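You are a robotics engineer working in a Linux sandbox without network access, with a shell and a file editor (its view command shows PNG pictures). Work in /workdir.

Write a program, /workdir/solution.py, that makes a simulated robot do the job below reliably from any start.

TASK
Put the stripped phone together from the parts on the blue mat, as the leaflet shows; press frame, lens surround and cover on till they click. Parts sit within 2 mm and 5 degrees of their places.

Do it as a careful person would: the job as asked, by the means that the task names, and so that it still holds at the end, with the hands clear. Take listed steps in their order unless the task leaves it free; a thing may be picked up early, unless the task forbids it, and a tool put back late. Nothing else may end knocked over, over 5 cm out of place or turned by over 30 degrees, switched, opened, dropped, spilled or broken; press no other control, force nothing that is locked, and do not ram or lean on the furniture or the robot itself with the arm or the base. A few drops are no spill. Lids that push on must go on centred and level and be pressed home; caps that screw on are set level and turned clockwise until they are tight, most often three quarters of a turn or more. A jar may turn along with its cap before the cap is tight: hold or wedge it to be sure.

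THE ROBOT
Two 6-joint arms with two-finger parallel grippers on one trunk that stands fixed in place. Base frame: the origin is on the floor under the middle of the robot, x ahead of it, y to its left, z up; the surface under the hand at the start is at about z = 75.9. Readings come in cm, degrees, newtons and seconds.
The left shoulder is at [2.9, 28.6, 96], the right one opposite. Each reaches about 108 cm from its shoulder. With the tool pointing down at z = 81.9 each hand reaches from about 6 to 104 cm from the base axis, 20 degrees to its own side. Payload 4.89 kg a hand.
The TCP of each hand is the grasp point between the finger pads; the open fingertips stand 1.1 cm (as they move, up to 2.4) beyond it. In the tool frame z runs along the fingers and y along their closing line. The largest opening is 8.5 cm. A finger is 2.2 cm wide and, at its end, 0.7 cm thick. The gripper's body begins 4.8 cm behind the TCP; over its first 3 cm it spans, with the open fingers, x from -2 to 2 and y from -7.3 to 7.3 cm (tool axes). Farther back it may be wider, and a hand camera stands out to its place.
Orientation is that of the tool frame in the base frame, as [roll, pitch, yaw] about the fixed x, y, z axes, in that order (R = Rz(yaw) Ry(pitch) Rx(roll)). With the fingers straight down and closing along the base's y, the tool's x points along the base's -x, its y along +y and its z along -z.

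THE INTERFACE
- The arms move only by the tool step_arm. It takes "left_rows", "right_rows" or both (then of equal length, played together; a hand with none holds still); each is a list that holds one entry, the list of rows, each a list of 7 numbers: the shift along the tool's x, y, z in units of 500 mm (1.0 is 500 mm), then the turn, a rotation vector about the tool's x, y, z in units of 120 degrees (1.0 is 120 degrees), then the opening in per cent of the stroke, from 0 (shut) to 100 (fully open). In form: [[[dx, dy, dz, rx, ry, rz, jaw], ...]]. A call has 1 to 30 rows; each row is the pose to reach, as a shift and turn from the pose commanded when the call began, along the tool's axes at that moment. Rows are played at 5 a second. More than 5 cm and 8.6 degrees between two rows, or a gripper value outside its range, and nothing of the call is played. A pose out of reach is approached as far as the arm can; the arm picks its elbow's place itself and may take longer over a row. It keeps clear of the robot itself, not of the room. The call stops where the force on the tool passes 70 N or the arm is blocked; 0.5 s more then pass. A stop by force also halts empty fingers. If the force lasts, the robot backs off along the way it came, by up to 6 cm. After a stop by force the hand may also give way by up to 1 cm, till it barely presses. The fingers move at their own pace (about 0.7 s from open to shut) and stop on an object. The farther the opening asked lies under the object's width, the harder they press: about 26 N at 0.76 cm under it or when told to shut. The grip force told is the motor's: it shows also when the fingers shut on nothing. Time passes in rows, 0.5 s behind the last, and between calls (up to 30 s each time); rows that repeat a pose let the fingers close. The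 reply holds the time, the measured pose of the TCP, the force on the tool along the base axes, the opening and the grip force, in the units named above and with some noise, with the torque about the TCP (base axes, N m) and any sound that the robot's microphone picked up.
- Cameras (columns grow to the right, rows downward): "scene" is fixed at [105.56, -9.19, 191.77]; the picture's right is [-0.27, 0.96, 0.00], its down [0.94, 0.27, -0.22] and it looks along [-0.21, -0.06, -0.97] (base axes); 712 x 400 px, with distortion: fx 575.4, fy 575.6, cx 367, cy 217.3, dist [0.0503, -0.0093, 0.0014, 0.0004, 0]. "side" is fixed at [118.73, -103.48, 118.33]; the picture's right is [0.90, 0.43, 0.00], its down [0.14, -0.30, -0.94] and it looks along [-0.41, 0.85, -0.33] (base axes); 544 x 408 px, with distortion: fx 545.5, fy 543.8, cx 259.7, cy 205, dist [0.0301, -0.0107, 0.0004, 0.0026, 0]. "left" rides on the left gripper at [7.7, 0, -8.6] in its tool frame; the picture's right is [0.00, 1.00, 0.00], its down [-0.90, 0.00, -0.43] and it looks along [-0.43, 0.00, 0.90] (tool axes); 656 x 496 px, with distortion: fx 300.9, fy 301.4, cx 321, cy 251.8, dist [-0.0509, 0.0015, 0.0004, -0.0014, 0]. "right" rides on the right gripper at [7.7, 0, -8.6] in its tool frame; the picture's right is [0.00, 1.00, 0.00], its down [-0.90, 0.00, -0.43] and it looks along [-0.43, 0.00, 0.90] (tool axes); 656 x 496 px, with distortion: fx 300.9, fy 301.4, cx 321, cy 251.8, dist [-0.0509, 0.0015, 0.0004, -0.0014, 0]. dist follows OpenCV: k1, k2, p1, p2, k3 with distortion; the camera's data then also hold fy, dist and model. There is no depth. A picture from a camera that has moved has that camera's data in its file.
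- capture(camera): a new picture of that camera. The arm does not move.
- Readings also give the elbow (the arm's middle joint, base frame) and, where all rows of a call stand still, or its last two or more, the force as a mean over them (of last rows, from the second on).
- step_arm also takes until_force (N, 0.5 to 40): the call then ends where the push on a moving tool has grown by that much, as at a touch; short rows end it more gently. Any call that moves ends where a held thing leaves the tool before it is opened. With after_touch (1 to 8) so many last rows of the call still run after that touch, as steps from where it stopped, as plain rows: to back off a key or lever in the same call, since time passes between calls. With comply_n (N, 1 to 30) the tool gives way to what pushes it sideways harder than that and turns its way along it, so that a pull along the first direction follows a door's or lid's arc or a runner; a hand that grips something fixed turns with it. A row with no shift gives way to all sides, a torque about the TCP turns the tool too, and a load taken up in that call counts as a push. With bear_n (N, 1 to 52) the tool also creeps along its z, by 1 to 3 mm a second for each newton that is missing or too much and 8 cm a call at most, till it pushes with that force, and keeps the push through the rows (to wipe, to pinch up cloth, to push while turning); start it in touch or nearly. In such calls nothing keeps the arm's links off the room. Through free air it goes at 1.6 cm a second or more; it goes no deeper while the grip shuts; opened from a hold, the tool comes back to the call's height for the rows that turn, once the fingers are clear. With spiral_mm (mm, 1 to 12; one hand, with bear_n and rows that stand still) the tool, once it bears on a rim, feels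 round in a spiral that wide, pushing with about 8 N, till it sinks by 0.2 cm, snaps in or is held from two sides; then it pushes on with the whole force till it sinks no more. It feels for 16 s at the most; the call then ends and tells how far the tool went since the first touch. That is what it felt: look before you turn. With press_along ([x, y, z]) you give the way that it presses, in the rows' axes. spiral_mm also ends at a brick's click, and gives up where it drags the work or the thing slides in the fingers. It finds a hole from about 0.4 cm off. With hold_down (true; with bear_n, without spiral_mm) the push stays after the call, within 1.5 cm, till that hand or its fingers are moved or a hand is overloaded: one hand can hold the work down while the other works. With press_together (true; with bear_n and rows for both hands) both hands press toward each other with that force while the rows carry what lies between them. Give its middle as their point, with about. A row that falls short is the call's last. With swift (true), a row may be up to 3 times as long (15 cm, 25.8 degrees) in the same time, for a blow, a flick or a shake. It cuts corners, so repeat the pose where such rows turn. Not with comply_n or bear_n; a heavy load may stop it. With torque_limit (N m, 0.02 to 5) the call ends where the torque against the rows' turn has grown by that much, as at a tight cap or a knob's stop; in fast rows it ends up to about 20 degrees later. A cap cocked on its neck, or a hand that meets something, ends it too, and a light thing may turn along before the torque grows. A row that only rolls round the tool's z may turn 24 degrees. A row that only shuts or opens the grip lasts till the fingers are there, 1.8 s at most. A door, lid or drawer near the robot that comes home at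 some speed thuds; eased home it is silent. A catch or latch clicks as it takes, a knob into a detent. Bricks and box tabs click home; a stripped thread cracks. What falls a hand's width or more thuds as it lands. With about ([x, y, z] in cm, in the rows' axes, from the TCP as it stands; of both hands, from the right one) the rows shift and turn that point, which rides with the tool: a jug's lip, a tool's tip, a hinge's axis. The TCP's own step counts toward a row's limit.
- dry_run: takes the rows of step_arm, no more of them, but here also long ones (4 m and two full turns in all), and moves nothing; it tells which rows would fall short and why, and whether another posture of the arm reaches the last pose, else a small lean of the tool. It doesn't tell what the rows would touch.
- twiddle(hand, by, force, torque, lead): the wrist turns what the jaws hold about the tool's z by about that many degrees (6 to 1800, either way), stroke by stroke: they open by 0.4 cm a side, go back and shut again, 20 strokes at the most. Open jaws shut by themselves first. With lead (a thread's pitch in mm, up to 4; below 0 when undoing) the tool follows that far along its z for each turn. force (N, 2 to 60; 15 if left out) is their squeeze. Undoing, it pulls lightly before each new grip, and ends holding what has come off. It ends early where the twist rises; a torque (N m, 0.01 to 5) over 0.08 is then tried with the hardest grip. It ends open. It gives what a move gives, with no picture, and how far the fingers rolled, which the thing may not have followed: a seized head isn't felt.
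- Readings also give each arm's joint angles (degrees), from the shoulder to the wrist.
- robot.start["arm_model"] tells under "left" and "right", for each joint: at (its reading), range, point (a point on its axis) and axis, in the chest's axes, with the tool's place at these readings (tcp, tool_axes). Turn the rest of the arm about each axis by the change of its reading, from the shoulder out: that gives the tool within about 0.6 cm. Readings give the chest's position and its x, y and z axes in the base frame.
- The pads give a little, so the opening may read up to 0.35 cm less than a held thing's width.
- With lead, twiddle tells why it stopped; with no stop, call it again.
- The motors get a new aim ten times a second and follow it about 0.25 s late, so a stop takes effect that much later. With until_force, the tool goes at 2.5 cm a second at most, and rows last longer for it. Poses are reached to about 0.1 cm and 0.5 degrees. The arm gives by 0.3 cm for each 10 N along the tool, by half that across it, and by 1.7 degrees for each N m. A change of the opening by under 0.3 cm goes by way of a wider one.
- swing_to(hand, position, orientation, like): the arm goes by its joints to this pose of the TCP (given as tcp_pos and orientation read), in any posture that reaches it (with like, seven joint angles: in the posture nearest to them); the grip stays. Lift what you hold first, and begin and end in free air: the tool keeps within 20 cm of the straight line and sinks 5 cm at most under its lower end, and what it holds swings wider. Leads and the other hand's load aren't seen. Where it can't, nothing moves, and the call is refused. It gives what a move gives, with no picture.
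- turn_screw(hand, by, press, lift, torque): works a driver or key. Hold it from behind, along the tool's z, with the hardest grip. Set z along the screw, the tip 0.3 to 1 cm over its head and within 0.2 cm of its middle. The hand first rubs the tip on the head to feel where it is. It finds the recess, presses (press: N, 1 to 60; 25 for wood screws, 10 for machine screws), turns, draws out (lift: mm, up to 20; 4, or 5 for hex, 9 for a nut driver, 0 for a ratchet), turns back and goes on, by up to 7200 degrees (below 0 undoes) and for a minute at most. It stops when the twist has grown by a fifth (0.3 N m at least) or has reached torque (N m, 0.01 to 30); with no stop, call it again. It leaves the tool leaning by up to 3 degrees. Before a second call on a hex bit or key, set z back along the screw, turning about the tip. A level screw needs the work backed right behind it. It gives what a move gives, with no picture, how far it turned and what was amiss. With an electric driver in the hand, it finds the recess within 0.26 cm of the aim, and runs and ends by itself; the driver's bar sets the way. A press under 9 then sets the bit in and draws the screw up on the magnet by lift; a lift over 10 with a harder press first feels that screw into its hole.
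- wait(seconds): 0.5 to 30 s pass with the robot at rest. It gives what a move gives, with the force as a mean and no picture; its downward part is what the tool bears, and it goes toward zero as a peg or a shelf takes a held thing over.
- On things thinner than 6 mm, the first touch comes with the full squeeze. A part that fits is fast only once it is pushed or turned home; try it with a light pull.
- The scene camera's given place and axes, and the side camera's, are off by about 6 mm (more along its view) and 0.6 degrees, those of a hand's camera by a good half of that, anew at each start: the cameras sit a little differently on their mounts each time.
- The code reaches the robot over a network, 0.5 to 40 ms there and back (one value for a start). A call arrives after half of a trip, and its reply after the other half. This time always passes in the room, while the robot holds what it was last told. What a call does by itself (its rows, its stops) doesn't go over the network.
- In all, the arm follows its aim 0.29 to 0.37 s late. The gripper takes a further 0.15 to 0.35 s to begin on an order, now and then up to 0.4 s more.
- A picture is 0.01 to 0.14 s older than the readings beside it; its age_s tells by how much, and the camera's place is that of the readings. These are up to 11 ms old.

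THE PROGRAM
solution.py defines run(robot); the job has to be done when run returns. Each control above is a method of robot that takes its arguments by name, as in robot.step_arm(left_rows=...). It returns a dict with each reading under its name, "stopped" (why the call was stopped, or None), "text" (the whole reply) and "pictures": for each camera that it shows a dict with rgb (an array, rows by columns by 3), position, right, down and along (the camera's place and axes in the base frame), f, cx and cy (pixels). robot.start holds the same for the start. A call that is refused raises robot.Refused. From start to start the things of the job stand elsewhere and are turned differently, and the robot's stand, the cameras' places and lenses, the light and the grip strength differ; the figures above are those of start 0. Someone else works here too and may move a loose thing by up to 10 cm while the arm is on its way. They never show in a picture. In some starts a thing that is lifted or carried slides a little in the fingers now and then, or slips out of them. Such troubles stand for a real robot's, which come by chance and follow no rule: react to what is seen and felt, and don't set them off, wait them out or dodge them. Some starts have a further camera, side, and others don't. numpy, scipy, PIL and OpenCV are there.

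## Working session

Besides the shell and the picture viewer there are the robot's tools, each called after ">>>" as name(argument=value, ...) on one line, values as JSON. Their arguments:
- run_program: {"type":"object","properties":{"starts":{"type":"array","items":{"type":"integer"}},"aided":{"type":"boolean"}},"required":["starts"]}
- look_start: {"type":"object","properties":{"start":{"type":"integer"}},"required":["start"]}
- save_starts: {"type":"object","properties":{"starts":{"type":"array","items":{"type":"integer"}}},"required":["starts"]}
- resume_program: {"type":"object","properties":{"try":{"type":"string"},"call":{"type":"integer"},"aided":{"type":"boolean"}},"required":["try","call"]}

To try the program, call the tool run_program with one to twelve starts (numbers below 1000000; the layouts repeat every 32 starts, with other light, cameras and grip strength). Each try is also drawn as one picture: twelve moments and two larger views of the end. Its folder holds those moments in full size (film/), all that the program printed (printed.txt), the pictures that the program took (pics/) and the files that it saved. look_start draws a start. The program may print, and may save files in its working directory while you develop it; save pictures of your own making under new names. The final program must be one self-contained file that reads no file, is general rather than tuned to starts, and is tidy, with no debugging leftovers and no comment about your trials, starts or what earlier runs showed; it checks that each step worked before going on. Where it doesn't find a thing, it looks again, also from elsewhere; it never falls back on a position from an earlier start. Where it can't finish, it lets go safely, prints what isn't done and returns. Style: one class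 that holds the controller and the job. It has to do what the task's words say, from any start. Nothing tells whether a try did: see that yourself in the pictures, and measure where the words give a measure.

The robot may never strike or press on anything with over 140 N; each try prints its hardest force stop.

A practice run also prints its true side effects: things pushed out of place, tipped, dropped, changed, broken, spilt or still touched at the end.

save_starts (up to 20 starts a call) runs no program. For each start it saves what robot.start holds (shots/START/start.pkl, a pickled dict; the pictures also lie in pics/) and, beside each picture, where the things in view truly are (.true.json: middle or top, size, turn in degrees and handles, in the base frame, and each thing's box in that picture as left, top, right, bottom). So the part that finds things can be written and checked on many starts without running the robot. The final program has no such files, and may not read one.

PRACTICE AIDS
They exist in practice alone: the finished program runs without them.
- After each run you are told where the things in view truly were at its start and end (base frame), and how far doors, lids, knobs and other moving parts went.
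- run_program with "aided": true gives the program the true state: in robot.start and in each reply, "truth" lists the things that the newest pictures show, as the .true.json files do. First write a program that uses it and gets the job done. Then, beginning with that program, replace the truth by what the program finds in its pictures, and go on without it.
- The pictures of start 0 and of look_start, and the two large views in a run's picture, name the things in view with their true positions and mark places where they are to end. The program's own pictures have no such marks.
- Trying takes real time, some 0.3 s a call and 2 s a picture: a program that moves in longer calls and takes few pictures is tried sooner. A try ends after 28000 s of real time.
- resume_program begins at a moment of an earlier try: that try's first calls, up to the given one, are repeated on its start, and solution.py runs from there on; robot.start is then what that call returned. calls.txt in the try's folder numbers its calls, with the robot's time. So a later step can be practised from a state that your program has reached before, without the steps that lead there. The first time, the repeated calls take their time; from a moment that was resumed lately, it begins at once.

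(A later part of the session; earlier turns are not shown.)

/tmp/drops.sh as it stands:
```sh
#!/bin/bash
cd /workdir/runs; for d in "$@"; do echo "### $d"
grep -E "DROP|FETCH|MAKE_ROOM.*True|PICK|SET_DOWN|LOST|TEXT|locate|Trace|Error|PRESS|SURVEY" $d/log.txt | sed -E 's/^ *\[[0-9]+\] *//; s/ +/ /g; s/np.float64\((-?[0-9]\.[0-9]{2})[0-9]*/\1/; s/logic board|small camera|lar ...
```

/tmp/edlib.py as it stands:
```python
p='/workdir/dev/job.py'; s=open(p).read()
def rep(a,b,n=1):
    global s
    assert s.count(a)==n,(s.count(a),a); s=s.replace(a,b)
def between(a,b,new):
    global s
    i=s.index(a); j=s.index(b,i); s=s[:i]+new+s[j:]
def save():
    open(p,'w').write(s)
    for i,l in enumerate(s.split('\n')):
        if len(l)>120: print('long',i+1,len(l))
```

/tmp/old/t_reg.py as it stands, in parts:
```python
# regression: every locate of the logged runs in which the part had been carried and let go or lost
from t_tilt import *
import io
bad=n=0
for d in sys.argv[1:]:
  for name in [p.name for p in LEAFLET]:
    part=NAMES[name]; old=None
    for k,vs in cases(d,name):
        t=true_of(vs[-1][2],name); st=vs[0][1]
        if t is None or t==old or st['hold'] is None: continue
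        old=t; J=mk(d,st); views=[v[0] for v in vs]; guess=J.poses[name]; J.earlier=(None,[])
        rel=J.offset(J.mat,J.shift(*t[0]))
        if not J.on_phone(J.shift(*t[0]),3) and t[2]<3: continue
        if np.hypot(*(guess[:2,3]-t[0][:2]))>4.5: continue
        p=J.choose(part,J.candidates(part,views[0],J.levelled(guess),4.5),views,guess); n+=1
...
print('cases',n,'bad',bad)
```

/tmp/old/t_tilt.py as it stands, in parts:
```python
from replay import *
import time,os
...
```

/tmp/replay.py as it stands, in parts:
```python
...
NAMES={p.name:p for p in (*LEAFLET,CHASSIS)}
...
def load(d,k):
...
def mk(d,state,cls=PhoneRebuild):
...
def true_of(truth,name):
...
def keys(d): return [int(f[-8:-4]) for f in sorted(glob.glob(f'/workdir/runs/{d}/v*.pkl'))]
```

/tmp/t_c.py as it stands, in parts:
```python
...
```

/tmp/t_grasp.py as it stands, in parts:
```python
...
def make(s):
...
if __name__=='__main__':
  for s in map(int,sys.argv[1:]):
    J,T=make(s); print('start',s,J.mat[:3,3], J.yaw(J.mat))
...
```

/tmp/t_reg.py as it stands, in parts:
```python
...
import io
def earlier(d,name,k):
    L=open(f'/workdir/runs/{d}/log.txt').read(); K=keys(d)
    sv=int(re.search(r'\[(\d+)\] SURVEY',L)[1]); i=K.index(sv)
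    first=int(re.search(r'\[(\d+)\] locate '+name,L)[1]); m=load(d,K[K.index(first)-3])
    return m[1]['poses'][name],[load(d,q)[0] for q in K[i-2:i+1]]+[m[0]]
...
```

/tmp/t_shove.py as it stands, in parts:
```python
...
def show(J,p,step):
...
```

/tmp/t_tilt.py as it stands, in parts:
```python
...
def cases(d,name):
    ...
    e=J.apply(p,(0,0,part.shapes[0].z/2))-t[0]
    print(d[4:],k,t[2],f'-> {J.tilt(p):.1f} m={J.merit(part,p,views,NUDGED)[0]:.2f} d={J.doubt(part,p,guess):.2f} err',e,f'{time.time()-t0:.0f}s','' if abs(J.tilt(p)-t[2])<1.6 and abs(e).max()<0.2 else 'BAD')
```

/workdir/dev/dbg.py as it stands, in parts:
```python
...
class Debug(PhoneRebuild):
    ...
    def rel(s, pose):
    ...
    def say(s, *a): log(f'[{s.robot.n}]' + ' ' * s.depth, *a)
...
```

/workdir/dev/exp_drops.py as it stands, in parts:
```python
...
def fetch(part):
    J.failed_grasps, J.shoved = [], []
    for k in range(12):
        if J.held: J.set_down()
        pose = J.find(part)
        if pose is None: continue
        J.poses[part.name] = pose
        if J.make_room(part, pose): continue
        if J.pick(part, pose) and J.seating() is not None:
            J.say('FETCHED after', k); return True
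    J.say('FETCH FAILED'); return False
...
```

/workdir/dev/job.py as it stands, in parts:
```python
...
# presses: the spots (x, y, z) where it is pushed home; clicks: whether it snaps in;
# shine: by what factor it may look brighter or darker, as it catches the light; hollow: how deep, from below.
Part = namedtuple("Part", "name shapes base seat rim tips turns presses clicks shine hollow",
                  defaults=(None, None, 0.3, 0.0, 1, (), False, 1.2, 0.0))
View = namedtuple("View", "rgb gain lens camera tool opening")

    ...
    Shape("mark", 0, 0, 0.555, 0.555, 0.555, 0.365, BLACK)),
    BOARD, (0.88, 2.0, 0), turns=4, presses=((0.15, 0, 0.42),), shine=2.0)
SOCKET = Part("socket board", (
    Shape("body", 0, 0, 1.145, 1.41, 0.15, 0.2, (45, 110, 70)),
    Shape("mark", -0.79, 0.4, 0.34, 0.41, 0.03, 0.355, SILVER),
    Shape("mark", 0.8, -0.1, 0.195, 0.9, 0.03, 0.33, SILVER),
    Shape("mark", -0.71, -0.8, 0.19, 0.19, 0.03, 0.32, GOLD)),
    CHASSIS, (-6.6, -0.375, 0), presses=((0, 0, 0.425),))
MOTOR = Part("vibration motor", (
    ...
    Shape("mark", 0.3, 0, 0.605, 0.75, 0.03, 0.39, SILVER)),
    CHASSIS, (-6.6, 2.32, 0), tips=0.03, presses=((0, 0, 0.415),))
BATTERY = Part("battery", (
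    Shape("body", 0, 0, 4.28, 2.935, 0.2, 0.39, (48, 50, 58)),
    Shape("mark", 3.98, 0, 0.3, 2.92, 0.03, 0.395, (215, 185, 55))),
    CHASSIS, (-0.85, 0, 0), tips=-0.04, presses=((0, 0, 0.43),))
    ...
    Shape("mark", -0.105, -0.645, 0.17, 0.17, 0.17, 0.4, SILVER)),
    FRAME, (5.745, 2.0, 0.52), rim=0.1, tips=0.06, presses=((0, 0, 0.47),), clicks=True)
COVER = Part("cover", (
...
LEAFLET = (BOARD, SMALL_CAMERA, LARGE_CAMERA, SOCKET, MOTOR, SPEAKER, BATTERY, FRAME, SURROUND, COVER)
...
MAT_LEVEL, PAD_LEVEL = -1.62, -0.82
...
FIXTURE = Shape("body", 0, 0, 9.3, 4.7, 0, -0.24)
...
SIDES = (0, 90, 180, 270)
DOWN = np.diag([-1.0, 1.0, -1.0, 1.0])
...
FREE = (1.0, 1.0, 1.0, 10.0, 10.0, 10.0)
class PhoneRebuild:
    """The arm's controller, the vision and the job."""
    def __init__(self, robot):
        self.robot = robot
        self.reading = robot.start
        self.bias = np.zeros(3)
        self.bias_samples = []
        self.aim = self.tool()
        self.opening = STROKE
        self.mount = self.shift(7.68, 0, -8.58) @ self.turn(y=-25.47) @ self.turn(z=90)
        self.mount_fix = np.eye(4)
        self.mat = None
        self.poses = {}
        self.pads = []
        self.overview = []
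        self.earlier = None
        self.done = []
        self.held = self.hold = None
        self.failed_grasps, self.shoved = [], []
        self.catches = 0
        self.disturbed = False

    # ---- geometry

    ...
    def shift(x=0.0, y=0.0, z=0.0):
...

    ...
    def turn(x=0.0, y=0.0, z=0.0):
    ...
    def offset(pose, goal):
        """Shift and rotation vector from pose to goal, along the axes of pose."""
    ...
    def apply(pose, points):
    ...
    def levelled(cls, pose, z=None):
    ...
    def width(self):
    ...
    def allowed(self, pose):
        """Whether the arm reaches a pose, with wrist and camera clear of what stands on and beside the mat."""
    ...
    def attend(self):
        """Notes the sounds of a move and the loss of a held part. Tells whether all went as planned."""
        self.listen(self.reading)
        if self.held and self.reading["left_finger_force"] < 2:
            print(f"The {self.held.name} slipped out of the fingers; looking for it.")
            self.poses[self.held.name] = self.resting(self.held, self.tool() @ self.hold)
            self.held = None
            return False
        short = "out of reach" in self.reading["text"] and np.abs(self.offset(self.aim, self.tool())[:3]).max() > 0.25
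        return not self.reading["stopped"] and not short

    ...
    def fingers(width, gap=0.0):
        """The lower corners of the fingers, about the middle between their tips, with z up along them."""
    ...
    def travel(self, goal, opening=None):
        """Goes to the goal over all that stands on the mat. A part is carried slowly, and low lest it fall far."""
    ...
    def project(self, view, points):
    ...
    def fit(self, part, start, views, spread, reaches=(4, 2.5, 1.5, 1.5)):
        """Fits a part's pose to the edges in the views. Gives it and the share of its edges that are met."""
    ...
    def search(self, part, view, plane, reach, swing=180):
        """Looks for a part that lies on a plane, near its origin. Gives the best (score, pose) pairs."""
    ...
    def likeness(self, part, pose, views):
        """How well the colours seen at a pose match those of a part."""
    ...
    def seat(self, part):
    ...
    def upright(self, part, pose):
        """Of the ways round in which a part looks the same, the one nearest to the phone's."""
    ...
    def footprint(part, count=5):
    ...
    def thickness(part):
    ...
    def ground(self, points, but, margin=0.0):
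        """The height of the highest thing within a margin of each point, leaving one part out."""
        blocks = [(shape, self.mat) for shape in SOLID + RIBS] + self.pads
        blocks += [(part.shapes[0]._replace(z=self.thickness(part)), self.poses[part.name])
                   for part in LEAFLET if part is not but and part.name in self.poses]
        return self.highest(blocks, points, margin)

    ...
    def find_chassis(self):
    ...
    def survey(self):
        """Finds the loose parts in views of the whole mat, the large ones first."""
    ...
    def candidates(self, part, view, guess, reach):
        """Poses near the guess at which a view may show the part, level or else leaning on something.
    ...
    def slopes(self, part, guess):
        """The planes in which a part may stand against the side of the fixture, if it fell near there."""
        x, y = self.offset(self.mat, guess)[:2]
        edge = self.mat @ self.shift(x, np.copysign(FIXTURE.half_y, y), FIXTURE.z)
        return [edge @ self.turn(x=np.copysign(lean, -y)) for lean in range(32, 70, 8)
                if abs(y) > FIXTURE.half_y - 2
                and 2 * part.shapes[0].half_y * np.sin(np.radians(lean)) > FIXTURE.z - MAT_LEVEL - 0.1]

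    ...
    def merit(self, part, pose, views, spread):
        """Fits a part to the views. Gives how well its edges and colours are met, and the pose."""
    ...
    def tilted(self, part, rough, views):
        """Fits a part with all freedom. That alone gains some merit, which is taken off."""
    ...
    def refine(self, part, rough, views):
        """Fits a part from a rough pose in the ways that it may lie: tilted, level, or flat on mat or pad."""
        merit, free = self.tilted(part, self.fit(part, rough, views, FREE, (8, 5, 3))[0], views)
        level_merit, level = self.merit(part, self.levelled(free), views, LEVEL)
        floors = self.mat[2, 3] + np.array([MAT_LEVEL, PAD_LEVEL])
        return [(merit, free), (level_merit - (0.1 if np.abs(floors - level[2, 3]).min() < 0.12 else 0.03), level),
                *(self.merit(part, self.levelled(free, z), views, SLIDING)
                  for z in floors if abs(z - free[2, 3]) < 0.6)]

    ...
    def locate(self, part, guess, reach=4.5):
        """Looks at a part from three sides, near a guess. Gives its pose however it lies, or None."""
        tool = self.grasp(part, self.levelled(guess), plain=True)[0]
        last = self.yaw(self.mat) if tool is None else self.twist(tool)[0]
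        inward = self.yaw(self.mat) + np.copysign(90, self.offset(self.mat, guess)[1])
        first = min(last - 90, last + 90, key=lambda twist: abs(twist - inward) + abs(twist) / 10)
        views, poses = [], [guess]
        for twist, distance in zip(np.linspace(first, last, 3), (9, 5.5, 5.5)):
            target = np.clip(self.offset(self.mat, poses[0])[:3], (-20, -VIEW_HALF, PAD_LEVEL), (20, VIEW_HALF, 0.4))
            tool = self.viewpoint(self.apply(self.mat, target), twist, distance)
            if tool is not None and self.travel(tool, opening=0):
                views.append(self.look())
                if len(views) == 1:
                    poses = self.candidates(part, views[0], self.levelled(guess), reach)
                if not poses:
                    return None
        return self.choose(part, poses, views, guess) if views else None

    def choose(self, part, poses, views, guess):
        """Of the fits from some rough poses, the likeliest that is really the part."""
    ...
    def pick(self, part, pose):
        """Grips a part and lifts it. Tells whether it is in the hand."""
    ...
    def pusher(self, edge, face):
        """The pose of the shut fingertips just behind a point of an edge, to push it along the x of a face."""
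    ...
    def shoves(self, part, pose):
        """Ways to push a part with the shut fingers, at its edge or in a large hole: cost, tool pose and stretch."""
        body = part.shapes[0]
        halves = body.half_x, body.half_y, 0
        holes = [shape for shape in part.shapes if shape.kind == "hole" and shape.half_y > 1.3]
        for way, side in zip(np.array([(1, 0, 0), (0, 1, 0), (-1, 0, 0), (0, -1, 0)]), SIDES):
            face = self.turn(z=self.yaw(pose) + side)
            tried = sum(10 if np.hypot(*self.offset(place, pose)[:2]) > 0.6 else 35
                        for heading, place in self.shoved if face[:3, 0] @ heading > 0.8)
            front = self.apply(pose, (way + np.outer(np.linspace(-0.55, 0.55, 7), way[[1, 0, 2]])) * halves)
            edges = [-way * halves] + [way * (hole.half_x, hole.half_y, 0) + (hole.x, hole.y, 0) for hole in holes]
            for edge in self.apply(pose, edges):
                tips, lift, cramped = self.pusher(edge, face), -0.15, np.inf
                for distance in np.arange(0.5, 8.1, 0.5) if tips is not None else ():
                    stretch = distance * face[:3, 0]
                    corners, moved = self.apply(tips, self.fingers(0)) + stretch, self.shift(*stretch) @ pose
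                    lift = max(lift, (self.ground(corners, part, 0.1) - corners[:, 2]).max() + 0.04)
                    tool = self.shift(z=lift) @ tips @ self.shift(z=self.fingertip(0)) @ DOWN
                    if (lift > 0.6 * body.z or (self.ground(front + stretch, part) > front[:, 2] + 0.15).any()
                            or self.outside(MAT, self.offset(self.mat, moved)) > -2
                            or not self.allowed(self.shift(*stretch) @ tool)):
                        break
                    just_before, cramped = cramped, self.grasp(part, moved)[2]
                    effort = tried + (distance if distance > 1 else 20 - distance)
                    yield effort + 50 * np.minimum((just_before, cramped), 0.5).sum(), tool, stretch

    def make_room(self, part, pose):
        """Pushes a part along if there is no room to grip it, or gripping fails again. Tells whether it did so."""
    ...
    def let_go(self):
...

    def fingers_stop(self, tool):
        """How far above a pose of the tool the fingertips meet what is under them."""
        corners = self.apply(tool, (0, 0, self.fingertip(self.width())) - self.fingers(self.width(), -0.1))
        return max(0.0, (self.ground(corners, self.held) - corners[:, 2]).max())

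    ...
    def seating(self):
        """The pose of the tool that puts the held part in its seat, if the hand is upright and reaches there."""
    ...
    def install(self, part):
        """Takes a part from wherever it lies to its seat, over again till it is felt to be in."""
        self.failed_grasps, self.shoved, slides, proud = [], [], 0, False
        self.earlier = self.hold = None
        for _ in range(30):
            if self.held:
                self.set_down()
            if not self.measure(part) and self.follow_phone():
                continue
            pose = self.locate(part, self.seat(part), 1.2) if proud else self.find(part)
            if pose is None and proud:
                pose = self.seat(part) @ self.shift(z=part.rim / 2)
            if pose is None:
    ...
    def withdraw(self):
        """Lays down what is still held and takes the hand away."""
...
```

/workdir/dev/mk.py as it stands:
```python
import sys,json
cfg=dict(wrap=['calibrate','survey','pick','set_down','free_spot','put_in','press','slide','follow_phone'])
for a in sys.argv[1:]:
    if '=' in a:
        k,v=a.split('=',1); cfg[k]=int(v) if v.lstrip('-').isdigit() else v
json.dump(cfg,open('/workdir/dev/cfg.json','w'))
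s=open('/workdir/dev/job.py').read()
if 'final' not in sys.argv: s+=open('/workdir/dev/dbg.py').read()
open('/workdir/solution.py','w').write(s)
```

```bash
cd /workdir; cp dev/job.py dev/job_v8.py; cat > /tmp/t_flip0.py <<'E'
from t_tilt import *
for d,name in [(a.split(':')[0],a.split(':')[1]) for a in sys.argv[1:]]:
    part=NAMES[name]; old=None; back=part._replace(shapes=(part.shapes[0]._replace(z=PhoneRebuild.thickness(part)),),turns=2)
    for k,vs in cases(d,name):
        t=true_of(vs[-1][2],name); st=vs[0][1]
        if t is None or t==old: continue
        old=t; J=mk(d,st); views=[v[0] for v in vs]
        tl=t[2] if t[2]<90 else 180-t[2]
        rough=J.shift(*t[0])@J.turn(x=tl if tl>8 else 0)@J.turn(z=t[1])@J.shift(z=-0.2)
        mf,pf=max((J.merit(part,J.fit(part,rough@J.turn(z=a),views,FREE,(8,5,3))[0],views,FREE) for a in (0,180)),key=lambda f:f[0])
        mb,pb=J.merit(back,J.fit(back,rough,views,FREE,(8,5,3))[0],views,FREE)
        pts=J.apply(pb,J.footprint(part,5)*0.6+(0,0,0.4)); col=[np.median(cv2.remap(v.rgb,J.project(v,pts)[None].astype(np.float32),None,1)[0]*v.gain,axis=0).astype(int).tolist() for v in views]
        print(d[4:],k,name[:6],J.offset(J.mat,rough)[:3].round(1),'tilt',t[2],f'front {mf:.2f}/{J.likeness(part,pf,views):.2f} back {mb:.2f}/{J.likeness(back,pb,views):.2f}',col if t[2]>90 else '')
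E
cd /tmp; python3 t_flip0.py "031_start6:lens surround" "031_start11:lens surround" "029_start11:lens surround" "031_start22:loudspeaker" "031_start3:loudspeaker" "031_start38:socket board" "031_start14:socket board"
```

```text
start6 36 lens s [ -4.5 -20.8  -0.8] tilt 0 front 0.84/0.85 back 0.38/0.43 
start6 56 lens s [ 2.4 -5.2 -0.8] tilt 48 front 0.63/0.79 back 0.54/0.48 
start6 78 lens s [-10.   -9.1  -1.6] tilt 0 front 0.83/0.85 back 0.50/0.46 
start6 97 lens s [ 2.9 -6.8 -1.6] tilt 180 front 0.37/0.61 back 0.41/0.50 [[60, 63, 64], [35, 36, 39], [30, 33, 34]]
start6 226 lens s [ 2.8 -6.8 -1.6] tilt 180 front 0.37/0.59 back 0.51/0.47 [[54, 57, 59], [36, 37, 39], [31, 34, 34]]
start6 351 lens s [ 2.6 -6.8 -1.6] tilt 180 front 0.37/0.62 back 0.51/0.52 [[55, 57, 59], [33, 34, 35], [31, 33, 35]]
start6 408 lens s [ 1.9 -5.5 -0.9] tilt 144 front 0.41/0.80 back 0.45/0.48 [[30, 33, 38], [23, 26, 32], [26, 29, 34]]
start6 465 lens s [-10.2  -9.1  -1.6] tilt 180 front 0.35/0.54 back 0.42/0.48 [[54, 56, 58], [45, 47, 49], [36, 37, 39]]
start11 70 lens s [ -4.4 -20.7  -0.8] tilt 0 front 0.82/0.84 back 0.41/0.43 
start11 89 lens s [ 3.  -5.  -0.6] tilt 51 front 0.69/0.78 back 0.50/0.52 
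start11 111 lens s [ 1.5 10.2 -1.6] tilt 0 front 0.92/0.89 back 0.41/0.41 
start11 129 lens s [ 3.9 -1.7  0.7] tilt 0 front 0.81/0.84 back 0.40/0.42 
start11 147 lens s [ 2.5 -5.2 -0.8] tilt 43 front 0.66/0.78 back 0.40/0.44 
start11 171 lens s [ 1.4 10.1 -1.6] tilt 0 front 0.89/0.90 back 0.38/0.41 
start11 69 lens s [ -4.5 -20.7  -0.8] tilt 0 front 0.79/0.84 back 0.41/0.43 
start11 86 lens s [ 2.5 -7.1 -1.6] tilt 180 front 0.38/0.65 back 0.47/0.54 [[64, 69, 75], [31, 34, 37], [28, 31, 35]]
start11 187 lens s [ 3.2 -6.9 -1.6] tilt 0 front 0.81/0.82 back 0.36/0.45 
start11 205 lens s [ 1.9 -5.9 -1.6] tilt 0 front 0.73/0.81 back 0.41/0.45 
start11 225 lens s [ 3.9 -2.   0.7] tilt 0 front 0.82/0.83 back 0.34/0.44 
start22 38 loudsp [  2.6 -26.3  -0.8] tilt 0 front 0.63/0.68 back 0.20/0.24 
start22 61 loudsp [ -9.9 -10.1  -1.6] tilt 0 front 0.90/0.84 back 0.39/0.56 
start22 78 loudsp [-4.6 -5.2 -0.9] tilt 50 front 0.60/0.58 back 0.88/0.87 
start22 101 loudsp [ -9.9 -10.1  -1.6] tilt 0 front 0.97/0.85 back 0.46/0.55 
start22 118 loudsp [-5.1 -6.5 -1.6] tilt 180 front 0.34/0.53 back 0.99/0.98 [[68, 70, 74], [65, 67, 72], [70, 72, 76]]
start22 136 loudsp [-5.3 -2.6  0.3] tilt 180 front 0.30/0.48 back 0.97/0.98 [[66, 68, 72], [48, 50, 54], [54, 56, 60]]
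start3 35 loudsp [  2.5 -26.2  -0.8] tilt 0 front 1.04/0.90 back 0.28/0.30 
start3 56 loudsp [-4.5 -5.2 -0.9] tilt 49 front 0.65/0.58 back 1.04/0.89 
start3 80 loudsp [-10.   -9.9  -1.6] tilt 0 front 0.84/0.83 back 0.39/0.59 
start3 100 loudsp [-3.  -9.6 -0.4] tilt 0 front 0.72/0.78 back 0.51/0.61 
start3 117 loudsp [-4.7 -7.  -1.6] tilt 180 front 0.26/0.50 back 0.80/0.97 [[67, 70, 71], [64, 67, 68], [61, 64, 65]]
start38 35 socket [  2.4 -20.8  -0.8] tilt 0 front 0.71/0.72 back 0.65/0.65 
start38 52 socket [-4.5 -5.1 -0.6] tilt 44 front 0.59/0.67 back 0.87/0.86 
start38 125 socket [-10.  -10.   -1.6] tilt 0 front 0.73/0.72 back 0.59/0.58 
start38 144 socket [-5.4 -6.5 -1.6] tilt 178 front 0.44/0.65 back 1.11/0.93 [[73, 128, 104], [59, 106, 86], [33, 90, 65]]
start38 162 socket [-5.5 -2.3  0.3] tilt 178 front 0.39/0.65 back 1.08/0.98 [[57, 119, 91], [33, 92, 64], [30, 89, 62]]
start38 182 socket [-5.6 -2.3  0.3] tilt 178 front 0.43/0.67 back 0.97/0.99 [[33, 100, 69], [40, 110, 78], [41, 114, 81]]
start38 198 socket [-5.6 -2.2  0.2] tilt 178 front 0.43/0.66 back 1.03/0.98 [[34, 100, 70], [32, 90, 63], [38, 96, 70]]
start38 215 socket [-4.3 -5.2 -0.9] tilt 144 front 0.50/0.63 back 1.03/0.97 [[34, 99, 73], [27, 82, 62], [26, 82, 59]]
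start38 237 socket [-10.  -10.   -1.6] tilt 178 front 0.44/0.67 back 0.88/0.97 [[43, 109, 79], [39, 105, 75], [44, 120, 86]]
start14 37 socket [  2.5 -20.8  -0.8] tilt 0 front 0.72/0.73 back 0.44/0.51 
start14 59 socket [ -9.5 -10.1  -1.6] tilt 0 front 0.57/0.72 back 0.47/0.59 
start14 77 socket [-4.5 -5.3 -0.8] tilt 39 front 0.68/0.74 back 0.77/0.87 
start14 105 socket [ -9.5 -10.   -1.6] tilt 0 front 0.68/0.72 back 0.63/0.58 
start14 130 socket [-2.6 -9.9 -0.4] tilt 0 front 0.65/0.71 back 0.55/0.64 
start14 148 socket [-5.3 -6.6 -1.6] tilt 178 front 0.41/0.65 back 1.10/0.95 [[60, 122, 94], [51, 105, 82], [30, 94, 64]]
start14 163 socket [-5.1 -6.7 -1.6] tilt 178 front 0.40/0.65 back 0.92/0.97 [[52, 113, 86], [34, 92, 65], [29, 89, 61]]
```

```bash
cd /workdir; cat > /tmp/ed5.py <<'E'
exec(open('/tmp/edlib.py').read())
rep('''# shine: by what factor it may look brighter or darker, as it catches the light; hollow: how deep, from below.
Part = namedtuple("Part", "name shapes base seat rim tips turns presses clicks shine hollow",
                  defaults=(None, None, 0.3, 0.0, 1, (), False, 1.2, 0.0))
''','''# shine: by what factor it may look brighter or darker, as it catches the light; hollow: how deep, from below;
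# back: how many of its shapes show from below too, if it can fall on its face and that can be seen.
Part = namedtuple("Part", "name shapes base seat rim tips turns presses clicks shine hollow back",
                  defaults=(None, None, 0.3, 0.0, 1, (), False, 1.2, 0.0, 0))
''')
rep("presses=((0.15, 0, 0.42),), shine=2.0)","presses=((0.15, 0, 0.42),), shine=2.0, back=1)")
rep("presses=((0, 0, 0.425),))","presses=((0, 0, 0.425),), back=1)")
rep("presses=((0, 0, 0.415),))","presses=((0, 0, 0.415),), back=1)")
rep("presses=((0, 0, 0.47),), clicks=True)","presses=((0, 0, 0.47),), clicks=True, back=2)")
rep("        self.disturbed = False\n\n    # ---- geometry","        self.fell = self.disturbed = False\n\n    # ---- geometry")
rep('''self.tool() @ self.hold)
            self.held = None
''','''self.tool() @ self.hold)
            self.held, self.fell = None, True
''')
rep('''for part in LEAFLET if part is not but and part.name in self.poses]''','''for part in LEAFLET if part.name in self.poses and not (but and but.name == part.name)]''')
rep('''        """Looks at a part from three sides, near a guess. Gives its pose however it lies, or None."""
''','''        """Looks at a part from three sides, near a guess. Gives its pose, also if it leans, or None."""
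''')
rep('''        return self.choose(part, poses, views, guess) if views else None
''','''        return self.either_side(part, poses, views, guess) if views else None

    def either_side(self, part, poses, views, guess):
        """The pose of a part, with z pointing down if it has fallen on its face."""
        pose = self.choose(part, poses, views, guess)
        if self.fell and part.back and (pose is None or not self.shows_face(part, pose, views)):
            back = self.choose(self.back_of(part), poses, views, guess)
            if back is not None and not self.shows_face(part, back, views):
                return back @ DOWN
        return pose

    def back_of(self, part):
        shapes = tuple(shape._replace(z=self.thickness(part)) for shape in part.shapes[:part.back])
        return part._replace(shapes=shapes, turns=max(part.turns, 2))

    def shows_face(self, part, pose, views):
        marks = part._replace(shapes=part.shapes[part.back:])
        return any(self.fit(marks, pose @ self.turn(z=side), views, (0.1, 0.1, 0.1, 1, 1, 1), (2.5, 1.5))[1] > 0.45
                   for side in SIDES[::2])
''')
rep('''    def fingers_stop(self, tool):
''','''    def turn_over(self, part, pose):
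        """Takes a part that lies on its face and tips it over the edge of the fixture onto the mat."""
        back, self.poses[part.name] = self.back_of(part), pose
        if not self.make_room(back, pose) and self.pick(back, pose):
            edge = self.mat @ self.shift(y=0.15 - FIXTURE.half_y)
            edge[2, 3] = self.ground(edge[:3, 3], part, 2.5) + 0.45
            tool = edge @ np.linalg.inv(self.hold)
            if self.tilt(tool) < 35 and self.allowed(tool) and self.travel(tool):
                self.let_go()

    def fingers_stop(self, tool):
''')
rep('''        self.earlier = self.hold = None
        for _ in range(30):''','''        self.earlier, self.hold, self.fell = None, None, False
        for _ in range(30):''')
rep('''            if pose is None:
                continue
            self.poses[part.name], proud = pose, False
''','''            proud = False
            if pose is None:
                continue
            if pose[2, 2] < 0:
                self.turn_over(part, pose @ DOWN)
                continue
            self.poses[part.name] = pose
''')
rep('''            edges = [-way * halves] + [way * (hole.half_x, hole.half_y, 0) + (hole.x, hole.y, 0) for hole in holes]
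            for edge in self.apply(pose, edges):
                tips, lift, cramped = self.pusher(edge, face), -0.15, np.inf
''','''            edges = [(way * (hole.half_x, hole.half_y, 0) + (hole.x, hole.y, 0), 0) for hole in holes]
            edges += [((aside * way[[1, 0, 2]] - way) * halves, aside) for aside in asides]
            for edge, aside in edges:
                tips, lift, cramped = self.pusher(self.apply(pose, edge), face), -0.15, np.inf
''')
rep('''shape.half_y > 1.3]
''','''shape.half_y > 1.3]
        asides = (0, -0.45, 0.45, -0.9, 0.9) if body.half_y > 2 else (0,)
''')
rep("effort = tried + (distance","effort = tried + 25 * abs(aside) + (distance")
save()
E
python3 /tmp/ed5.py; cat > /tmp/t_flip.py <<'E'
from t_tilt import *
src=open('/tmp/t_reg.py').read(); exec(src[src.index('def earlier'):src.index('bad=n=0')])
class S(PhoneRebuild):
    def fit(s,part,*a,**k):
        r=super().fit(part,*a,**k)
        if part.shapes[0].kind=='mark': s.sh.append(round(float(r[1]),2))
        return r
for d,name in [(a.split(':')[0],a.split(':')[1]) for a in sys.argv[1:]]:
    part=NAMES[name]; old=None
    for k,vs in cases(d,name):
        t=true_of(vs[-1][2],name); st=vs[0][1]
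        if t is None or t==old: continue
        old=t; J=mk(d,st,S); J.sh=[]; views=[v[0] for v in vs]; guess=J.poses[name]; J.earlier=earlier(d,name,k); J.fell=True
        if np.hypot(*(guess[:2,3]-t[0][:2]))>4.5: continue
        t0=time.time(); p=J.either_side(part,J.candidates(part,views[0],J.levelled(guess),4.5),views,guess)
        tilt=None if p is None else np.degrees(np.arccos(np.clip(p[2,2],-1,1)))
        e=None if p is None else J.apply(p,(0,0,0.2*np.sign(p[2,2])))-t[0]
        print(d[4:],k,name[:6],t[2],'->',None if p is None else round(tilt),J.sh,f'{time.time()-t0:.0f}s','' if p is not None and abs(tilt-t[2])<5 and abs(e).max()<0.25 else f'BAD {e}',flush=True)
E
cd /tmp; (OMP_NUM_THREADS=1 timeout 520 python3 t_flip.py "031_start6:lens surround" "031_start11:lens surround" "029_start11:lens surround" "031_start22:loudspeaker" "031_start4:large camera" > r1.txt 2>&1 &);  OMP_NUM_THREADS=1 timeout 520 python3 t_flip.py "031_start3:loudspeaker" "031_start38:socket board" "031_start14:socket board" "021_start36:socket board" > r2.txt 2>&1; while pgrep -f "python3 t_flip" >/dev/null; do sleep 3; done; cat r1.txt r2.txt | sed 's/start//' | paste -sd';'
```

```text
6 36 lens s 0 -> 0 [0.91] 1s ;6 56 lens s 48 -> 49 [0.79] 3s ;6 78 lens s 0 -> 0 [0.93] 0s ;6 97 lens s 180 -> 180 [0.04, 0.04] 3s ;6 226 lens s 180 -> 180 [0.06, 0.0] 3s ;6 351 lens s 180 -> 180 [0.09, 0.0] 4s ;6 408 lens s 144 -> 144 [0.07, 0.0] 3s ;6 465 lens s 180 -> 180 [0.06, 0.0] 4s BAD [-0.26  0.08  0.02];11 70 lens s 0 -> 0 [0.89] 0s ;11 89 lens s 51 -> 52 [0.88] 3s ;11 111 lens s 0 -> 0 [0.89] 1s ;11 129 lens s 0 -> 0 [0.86] 2s ;11 147 lens s 43 -> 44 [0.79] 2s ;11 171 lens s 0 -> 0 [0.87] 1s ;11 69 lens s 0 -> 0 [0.92] 1s ;11 86 lens s 180 -> 180 [0.05, 0.05] 3s ;11 187 lens s 0 -> 0 [0.89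] 2s ;11 205 lens s 0 -> 0 [0.91] 2s ;11 225 lens s 0 -> 0 [0.91] 2s ;22 38 loudsp 0 -> 0 [1.0] 1s ;22 61 loudsp 0 -> 0 [1.0] 1s ;22 78 loudsp 50 -> 49 [0.93] 3s ;22 101 loudsp 0 -> 0 [1.0] 1s ;22 118 loudsp 180 -> 180 [0.0, 0.09, 0.0, 0.08] 4s ;22 136 loudsp 180 -> None [] 4s BAD None;4 78 large  0 -> 0 [0.97] 0s ;4 99 large  0 -> 0 [0.95] 0s ;4 117 large  0 -> 0 [1.0] 2s ;4 134 large  0 -> 0 [0.92] 2s ;4 154 large  0 -> 0 [0.98] 4s ;4 171 large  29 -> None [] 4s BAD None;3 35 loudsp 0 -> 0 [1.0] 1s ;3 56 loudsp 49 -> 49 [0.83] 5s ;3 80 loudsp 0 -> 0 [0.98] 1s ;3 100 loudsp 0 -> 0 [0.95] 1s ;3 117 loudsp 180 -> 180 [0.08, 0.0] 4s ;38 35 socket 0 -> 0 [0.97] 4s ;38 52 socket 44 -> None [0.56] 4s BAD None;38 125 socket 0 -> 0 [0.97] 0s ;38 144 socket 178 -> 180 [0.28, 0.13, 0.28, 0.28] 5s ;38 162 socket 178 -> 180 [0.14, 0.26, 0.1, 0.11] 5s ;38 182 socket 178 -> 180 [0.1, 0.17, 0.09, 0.1] 6s ;38 198 socket 178 -> 180 [0.13, 0.22, 0.1, 0.15] 6s ;38 215 socket 144 -> 147 [0.12, 0.25, 0.12, 0.08] 4s ;38 237 socket 178 -> 180 [0.1, 0.09, 0.1, 0.09] 5s ;14 37 socket 0 -> 0 [0.94] 4s ;14 59 socket 0 -> 0 [0.98] 1s ;14 77 socket 39 -> 39 [0.8] 4s ;14 105 socket 0 -> 0 [0.95] 1s ;14 130 socket 0 -> 0 [0.88] 1s ;14 148 socket 178 -> 180 [0.25, 0.16, 0.25, 0.25] 5s ;14 163 socket 178 -> 180 [0.06, 0.18, 0.06, 0.17] 3s ;36 190 socket 0 -> 0 [0.96] 4s ;36 209 socket 0 -> 0 [0.94] 3s 
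```

```bash
cd /workdir; cat > /tmp/ed6.py <<'E'
exec(open('/tmp/edlib.py').read())
between('''        if self.fell and part.back and (pose is None''','''    def back_of''','''        if not (self.fell and part.back) or (pose is not None and self.shows_face(part, pose, views)):
            return pose
        back = self.back_of(part)
        pose = self.choose(back, [self.upright(back, rough) for rough in poses], views, guess)
        if pose is None:
            return None
        if self.shows_face(part, pose, views):
            return self.choose(part, [pose, pose @ self.turn(z=180)], views, guess)
        return pose @ DOWN

''')
save()
E
python3 /tmp/ed6.py; cd /tmp; python3 t_flip.py "031_start38:socket board" | head -3; cat > /tmp/t_shove2.py <<'E'
import sys; sys.path.insert(0,'/tmp')
from t_grasp import *
src=open('/tmp/t_shove.py').read(); exec(src[src.index('def show'):src.index('for s in map')])
for s in map(int,sys.argv[1:]):
    J,T=make(s); print('start',s)
    for p in LEAFLET[:6]: J.poses[p.name]=J.seat(p); J.done.append(p.name)
    for step in [(-1.3,-6.6,-.77,16,0,0),(0,-6.6,-.77,16,0,0),(1.2,-6.7,-.8,15.4,0,0),(-1.7,-7.15,-.85,14,0,0),(-1.6,-7.63,-1.18,-8,0,0),(-1.3,-5.8,-.6,19,0,0),(-1.3,-5.2,-.4,24,0,0),(-1.3,-5.6,-.55,20,-2,10),(-1.1,-4.8,-.29,26.5,0,0)]: show(J,BATTERY,step)
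E
python3 t_shove2.py 10 2 | sed 's/array//g; s/battery //; s/  */ /g'
```

```text
start38 35 socket 0 -> 0 [0.97] 5s 
start38 52 socket 44 -> None [0.56] 5s BAD None
start38 125 socket 0 -> 0 [0.97] 1s 
start 10
[-1.3 -6.6 -0.77 16. 0. 0. ] lift 1.04 [(8.4, ([ 4.13, -6.6 , -0.92]), ([-7., 0.]))] 0.9s
[ 0. -6.6 -0.77 16. 0. 0. ] lift 1.04 [(9.4, ([ 5.43, -6.6 , -0.92]), ([-8., 0.]))] 0.7s
[ 1.2 -6.7 -0.8 15.4 0. 0. ] lift 0.96 [(34.9, ([ 6.63, -6.7 , -0.9 ]), ([-8., 0.]))] 0.7s
[-1.7 -7.15 -0.85 14. 0. 0. ] lift 0.99 [(6.5, ([ 3.73, -7.15, -1. ]), ([-6.5, 0. ]))] 0.7s
[-1.6 -7.63 -1.18 -8. 0. 0. ] lift 1.93 [(7.7, ([ 3.83, -7.63, -1.33]), ([-6.5, 0. ]))] 1.2s
[-1.3 -5.8 -0.6 19. 0. 0. ] lift 0.43 [(52.3, ([ 2.55, -9.73, -1.58]), ([0. , 1.5]))] 0.4s
[-1.3 -5.2 -0.4 24. 0. 0. ] lift 0.49 [(11.7, ([ 4.13, -5.2 , -0.2 ]), ([-7., 0.]))] 2.5s
[-1.3 -5.6 -0.55 20. -2. 10. ] lift 0.16 [] 0.0s
[-1.1 -4.8 -0.29 26.5 0. 0. ] lift 0.35 [(36.1, ([-1.1 , -8.58, -1.58]), ([0. , 1.5]))] 1.0s
start 2
[-1.3 -6.6 -0.77 16. 0. 0. ] lift 1.04 [(8.4, ([ 4.13, -6.6 , -0.92]), ([-7., 0.]))] 1.0s
[ 0. -6.6 -0.77 16. 0. 0. ] lift 0.31 [(9.4, ([ 5.43, -6.6 , -0.92]), ([-8., 0.]))] 0.9s
[ 1.2 -6.7 -0.8 15.4 0. 0. ] lift 0.30 [(31.8, ([-4.23, -6.7 , -0.95]), ([1.5, 0. ]))] 0.7s
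[-1.7 -7.15 -0.85 14. 0. 0. ] lift 0.99 [(6.5, ([ 3.73, -7.15, -1. ]), ([-6.5, 0. ]))] 0.6s
[-1.6 -7.63 -1.18 -8. 0. 0. ] lift 1.93 [(7.7, ([ 3.83, -7.63, -1.33]), ([-6.5, 0. ]))] 1.2s
[-1.3 -5.8 -0.6 19. 0. 0. ] lift 0.43 [(46.1, ([-6.73, -7.05, -1.18]), ([1.5, 0. ]))] 0.4s
[-1.3 -5.2 -0.4 24. 0. 0. ] lift 0.49 [(11.7, ([ 4.13, -5.2 , -0.2 ]), ([-7., 0.]))] 2.2s
[-1.3 -5.6 -0.55 20. -2. 10. ] lift 0.16 [] 0.0s
[-1.1 -4.8 -0.29 26.5 0. 0. ] lift 0.35 [(36.1, ([-1.1 , -8.58, -1.58]), ([0. , 1.5]))] 1.0sTraceback (most recent call last):
  File "/tmp/t_flip.py", line 18, in <module>
    print(d[4:],k,name[:6],t[2],'->',None if p is None else round(tilt),J.sh,f'{time.time()-t0:.0f}s','' if p is not None and abs(tilt-t[2])<5 and abs(e).max()<0.25 else f'BAD {e}',flush=True)
    ~~~~~^^^^^^^^^^^^^^^^^^^^^^^^^^^^^^^^^^^^^^^^^^^^^^^^^^^^^^^^^^^^^^^^^^^^^^^^^^^^^^^^^^^^^^^^^^^^^^^^^^^^^^^^^^^^^^^^^^^^^^^^^^^^^^^^^^^^^^^^^^^^^^^^^^^^^^^^^^^^^^^^^^^^^^^^^^^^^^^^^^^^^^^
BrokenPipeError: [Errno 32] Broken pipe
Exception ignored on flushing sys.stdout:
BrokenPipeError: [Errno 32] Broken pipe
```

```bash
cd /workdir; sed -i 's/effort = tried + 25 \* abs(aside)/effort = tried + 12 * abs(aside)/' dev/job.py; cd /tmp; python3 t_c.py 031_start38 'socket board' 48 2>&1 | sed 's/np.float64//g; s/array//g; s/  */ /g' | cut -c1-170 | sed -n '1p;4,12p'; python3 - <<'E'
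import sys; sys.path.insert(0,'/tmp')
from replay import *
d='031_start38'; part=SOCKET; K=keys(d); i=K.index(52); vs=[load(d,q) for q in K[i-2:i+1]]; print(K[i-2:i+1])
J=mk(d,vs[0][1]); views=[v[0] for v in vs]; guess=J.poses[part.name]
for pl in J.slopes(part,guess):
    print([(round(s,2),J.offset(J.mat,q).round(1).tolist()) for s,q in J.search(part,views[0],pl,(4.5,1.5))[:2]])
E
```

```text
guess [-4.53 -5.23 -1.34 0. 0. 0.05] earlier [ 2.52 -20.87 -0.82 0. 0. -0. ]
[-4.53 -5.04 -0.53 40. -0. -0. ] 0.0 -> 0.36 [-4.56 -4.86 -0.44 31.6 4.24 -2.41] False 
[ -4.7 -4.69 0.03 -19.86 -18.21 93.51] 0.01 -> 0.32 [-4.69 -4.87 -0.82 -0. 0. 92.69] False 
[ -3.46 -2.17 -0.2 0. 0. -89.95] 0.06 -> 0.2 [ -3.55 -2.12 0.05 -0. -0. -89.95] True 
[-6.6 -2.5 -0.48 -9.43 9.42 89.69] 0.08 -> 0.32 [-6.69 -2.61 -0.82 -0. -0. 89.84] True 
[-6.43 -2.26 0.4 0. 0. 90.05] 0.17 -> 0.31 [-6.57 -2.41 0.03 -0. 0. 89.75] True 
[ -3.46 -1.99 0.4 0. 0. -89.95] 0.17 -> 0.19 [ -3.72 -2.04 0.49 -0. 0. -89.76] True 
[48, 50, 52]
[(0.26, [-4.5, -4.9, -0.3, 32.0, 0.0, -0.0]), (0.14, [-2.1, -5.2, -0.5, 25.8, -23.7, 82.6])]
[(0.33, [-4.5, -5.0, -0.5, 40.0, -0.0, -0.0]), (0.17, [-5.3, -4.0, 0.3, 33.2, -27.8, 76.5])]
[(0.32, [-4.5, -5.3, -0.9, 48.0, -0.0, -0.0]), (0.17, [-2.9, -5.2, -0.8, 3.1, 71.3, -160.2])]
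[(0.23, [-4.5, -5.1, -0.8, 56.0, -0.0, -0.0]), (0.16, [-2.0, -4.6, -0.1, 43.7, -43.7, 82.1])]
[(0.21, [-4.5, -4.7, -0.3, 64.0, 2.8, -4.5]), (0.16, [-4.6, -5.4, -1.6, 64.0, -0.0, -0.0])]
```

```bash
cd /workdir; cat > /tmp/ed7.py <<'E'
exec(open('/tmp/edlib.py').read())
rep('''        merit, free = self.tilted(part, self.fit(part, rough, views, FREE, (8, 5, 3))[0], views)
''','''        starts = [self.fit(part, rough, views, FREE, (8, 5, 3))[0]] + ([rough] if self.tilt(rough) > 28 else [])
        merit, free = max((self.tilted(part, start, views) for start in starts), key=lambda fit: fit[0])
''')
rep("range(32, 70, 8)","range(30, 70, 5)")
save()
E
python3 /tmp/ed7.py; cd /tmp; (OMP_NUM_THREADS=1 timeout 520 python3 t_flip.py "031_start6:lens surround" "031_start11:lens surround" "031_start22:loudspeaker" > r1.txt 2>&1 &);  OMP_NUM_THREADS=1 timeout 520 python3 t_flip.py "031_start3:loudspeaker" "031_start38:socket board" "031_start14:socket board" > r2.txt 2>&1; while pgrep -f "python3 t_flip" >/dev/null; do sleep 3; done; cat r1.txt r2.txt | grep -c .; cat r1.txt r2.txt | grep BAD
cd /workdir; cat > dev/exp_drops.py <<'E'
import re
PLAN = json.load(open('/workdir/dev/plan.json'))
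plan = PLAN[re.search(r'start(\d+)', os.getcwd())[1]]
J.find_chassis(); J.survey()
J.say('PLAN', plan)
pending = []
put_in = J.put_in
def dropping():
    part = J.held
    if not pending or J.seating() is None: return put_in()
    x, y, yaw = pending.pop(0)
    spot = J.mat @ J.shift(x, y, 0) @ J.turn(z=yaw)
    pts = np.vstack([J.apply(spot, J.footprint(part)), J.apply(spot, J.fingers(J.width()))])
    spot[2, 3] = max(J.ground(pts, part, 2.5).max(), J.mat[2, 3] + PAD_LEVEL + 0.3) + 0.45
    J.travel(spot @ np.linalg.inv(J.hold))
    J.say('DROP', part.name, x, y, yaw, J.rel(spot)[2])
    J.let_go(); J.fell = True
    return False
J._dropping = dropping
type(J).put_in = lambda s: s._dropping()
for name, drops in plan:
    pending[:] = drops
    J.say('FETCHED after', J.install(NAMES[name]))
J.withdraw()
E
python3 - <<'E'
import json
P={
"10":[("battery",[(-1.4,-6.4,0),(-1.5,-7.5,0)])],
"2":[("battery",[(-1.4,-6.5,0),(-1.2,-5.6,0)])],
"5":[("battery",[(-1.3,-6.3,0),(-1.3,-6.7,0),(-1.8,-8.6,0)])],
"25":[("battery",[(-1.2,-6.4,0),(-1.2,-5.7,0)])],
"6":[("inner frame",[]),("lens surround",[(3.2,-4.5,0),(2.5,-5.1,0)])],
"11":[("inner frame",[]),("lens surround",[(2.5,-5.3,0),(3,-4.8,0)])],
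"9":[("inner frame",[]),("lens surround",[(3,-4.9,0)])],
"22":[("loudspeaker",[(-4.8,-4.3,0),(-4.6,-4.7,0)])],
"3":[("loudspeaker",[(-4.6,-4.9,0),(-5,-3.8,0)])],
"38":[("socket board",[(-4.5,-5.3,0),(-4.8,-4.3,0)])],
"14":[("socket board",[(-4.8,-4.6,0),(-4.6,-5.0,0)])],
"4":[("logic board",[]),("large camera",[(7,-4.8,0),(7.1,-5.1,0)])]}
json.dump(P,open('dev/plan.json','w'))
E
sed -i "s/'follow_phone'\]/'follow_phone','turn_over']/" dev/mk.py; sed -i 's/PRESS|SURVEY"/PRESS|SURVEY|TURN_OVER"/; s/s\/SET_DOWN.\*\/D\/;/s\/SET_DOWN.*\/D\/; s\/TURN_OVER.*\/TURN\/; s\/locate +-> None None\/none\/;/' /tmp/drops.sh; python3 dev/mk.py exp=/workdir/dev/exp_drops.py
```

```text
41
start6 465 lens s 180 -> 180 [0.0, 0.06] 5s BAD [-0.26  0.08  0.02]
start22 136 loudsp 180 -> None [] 5s BAD None
```

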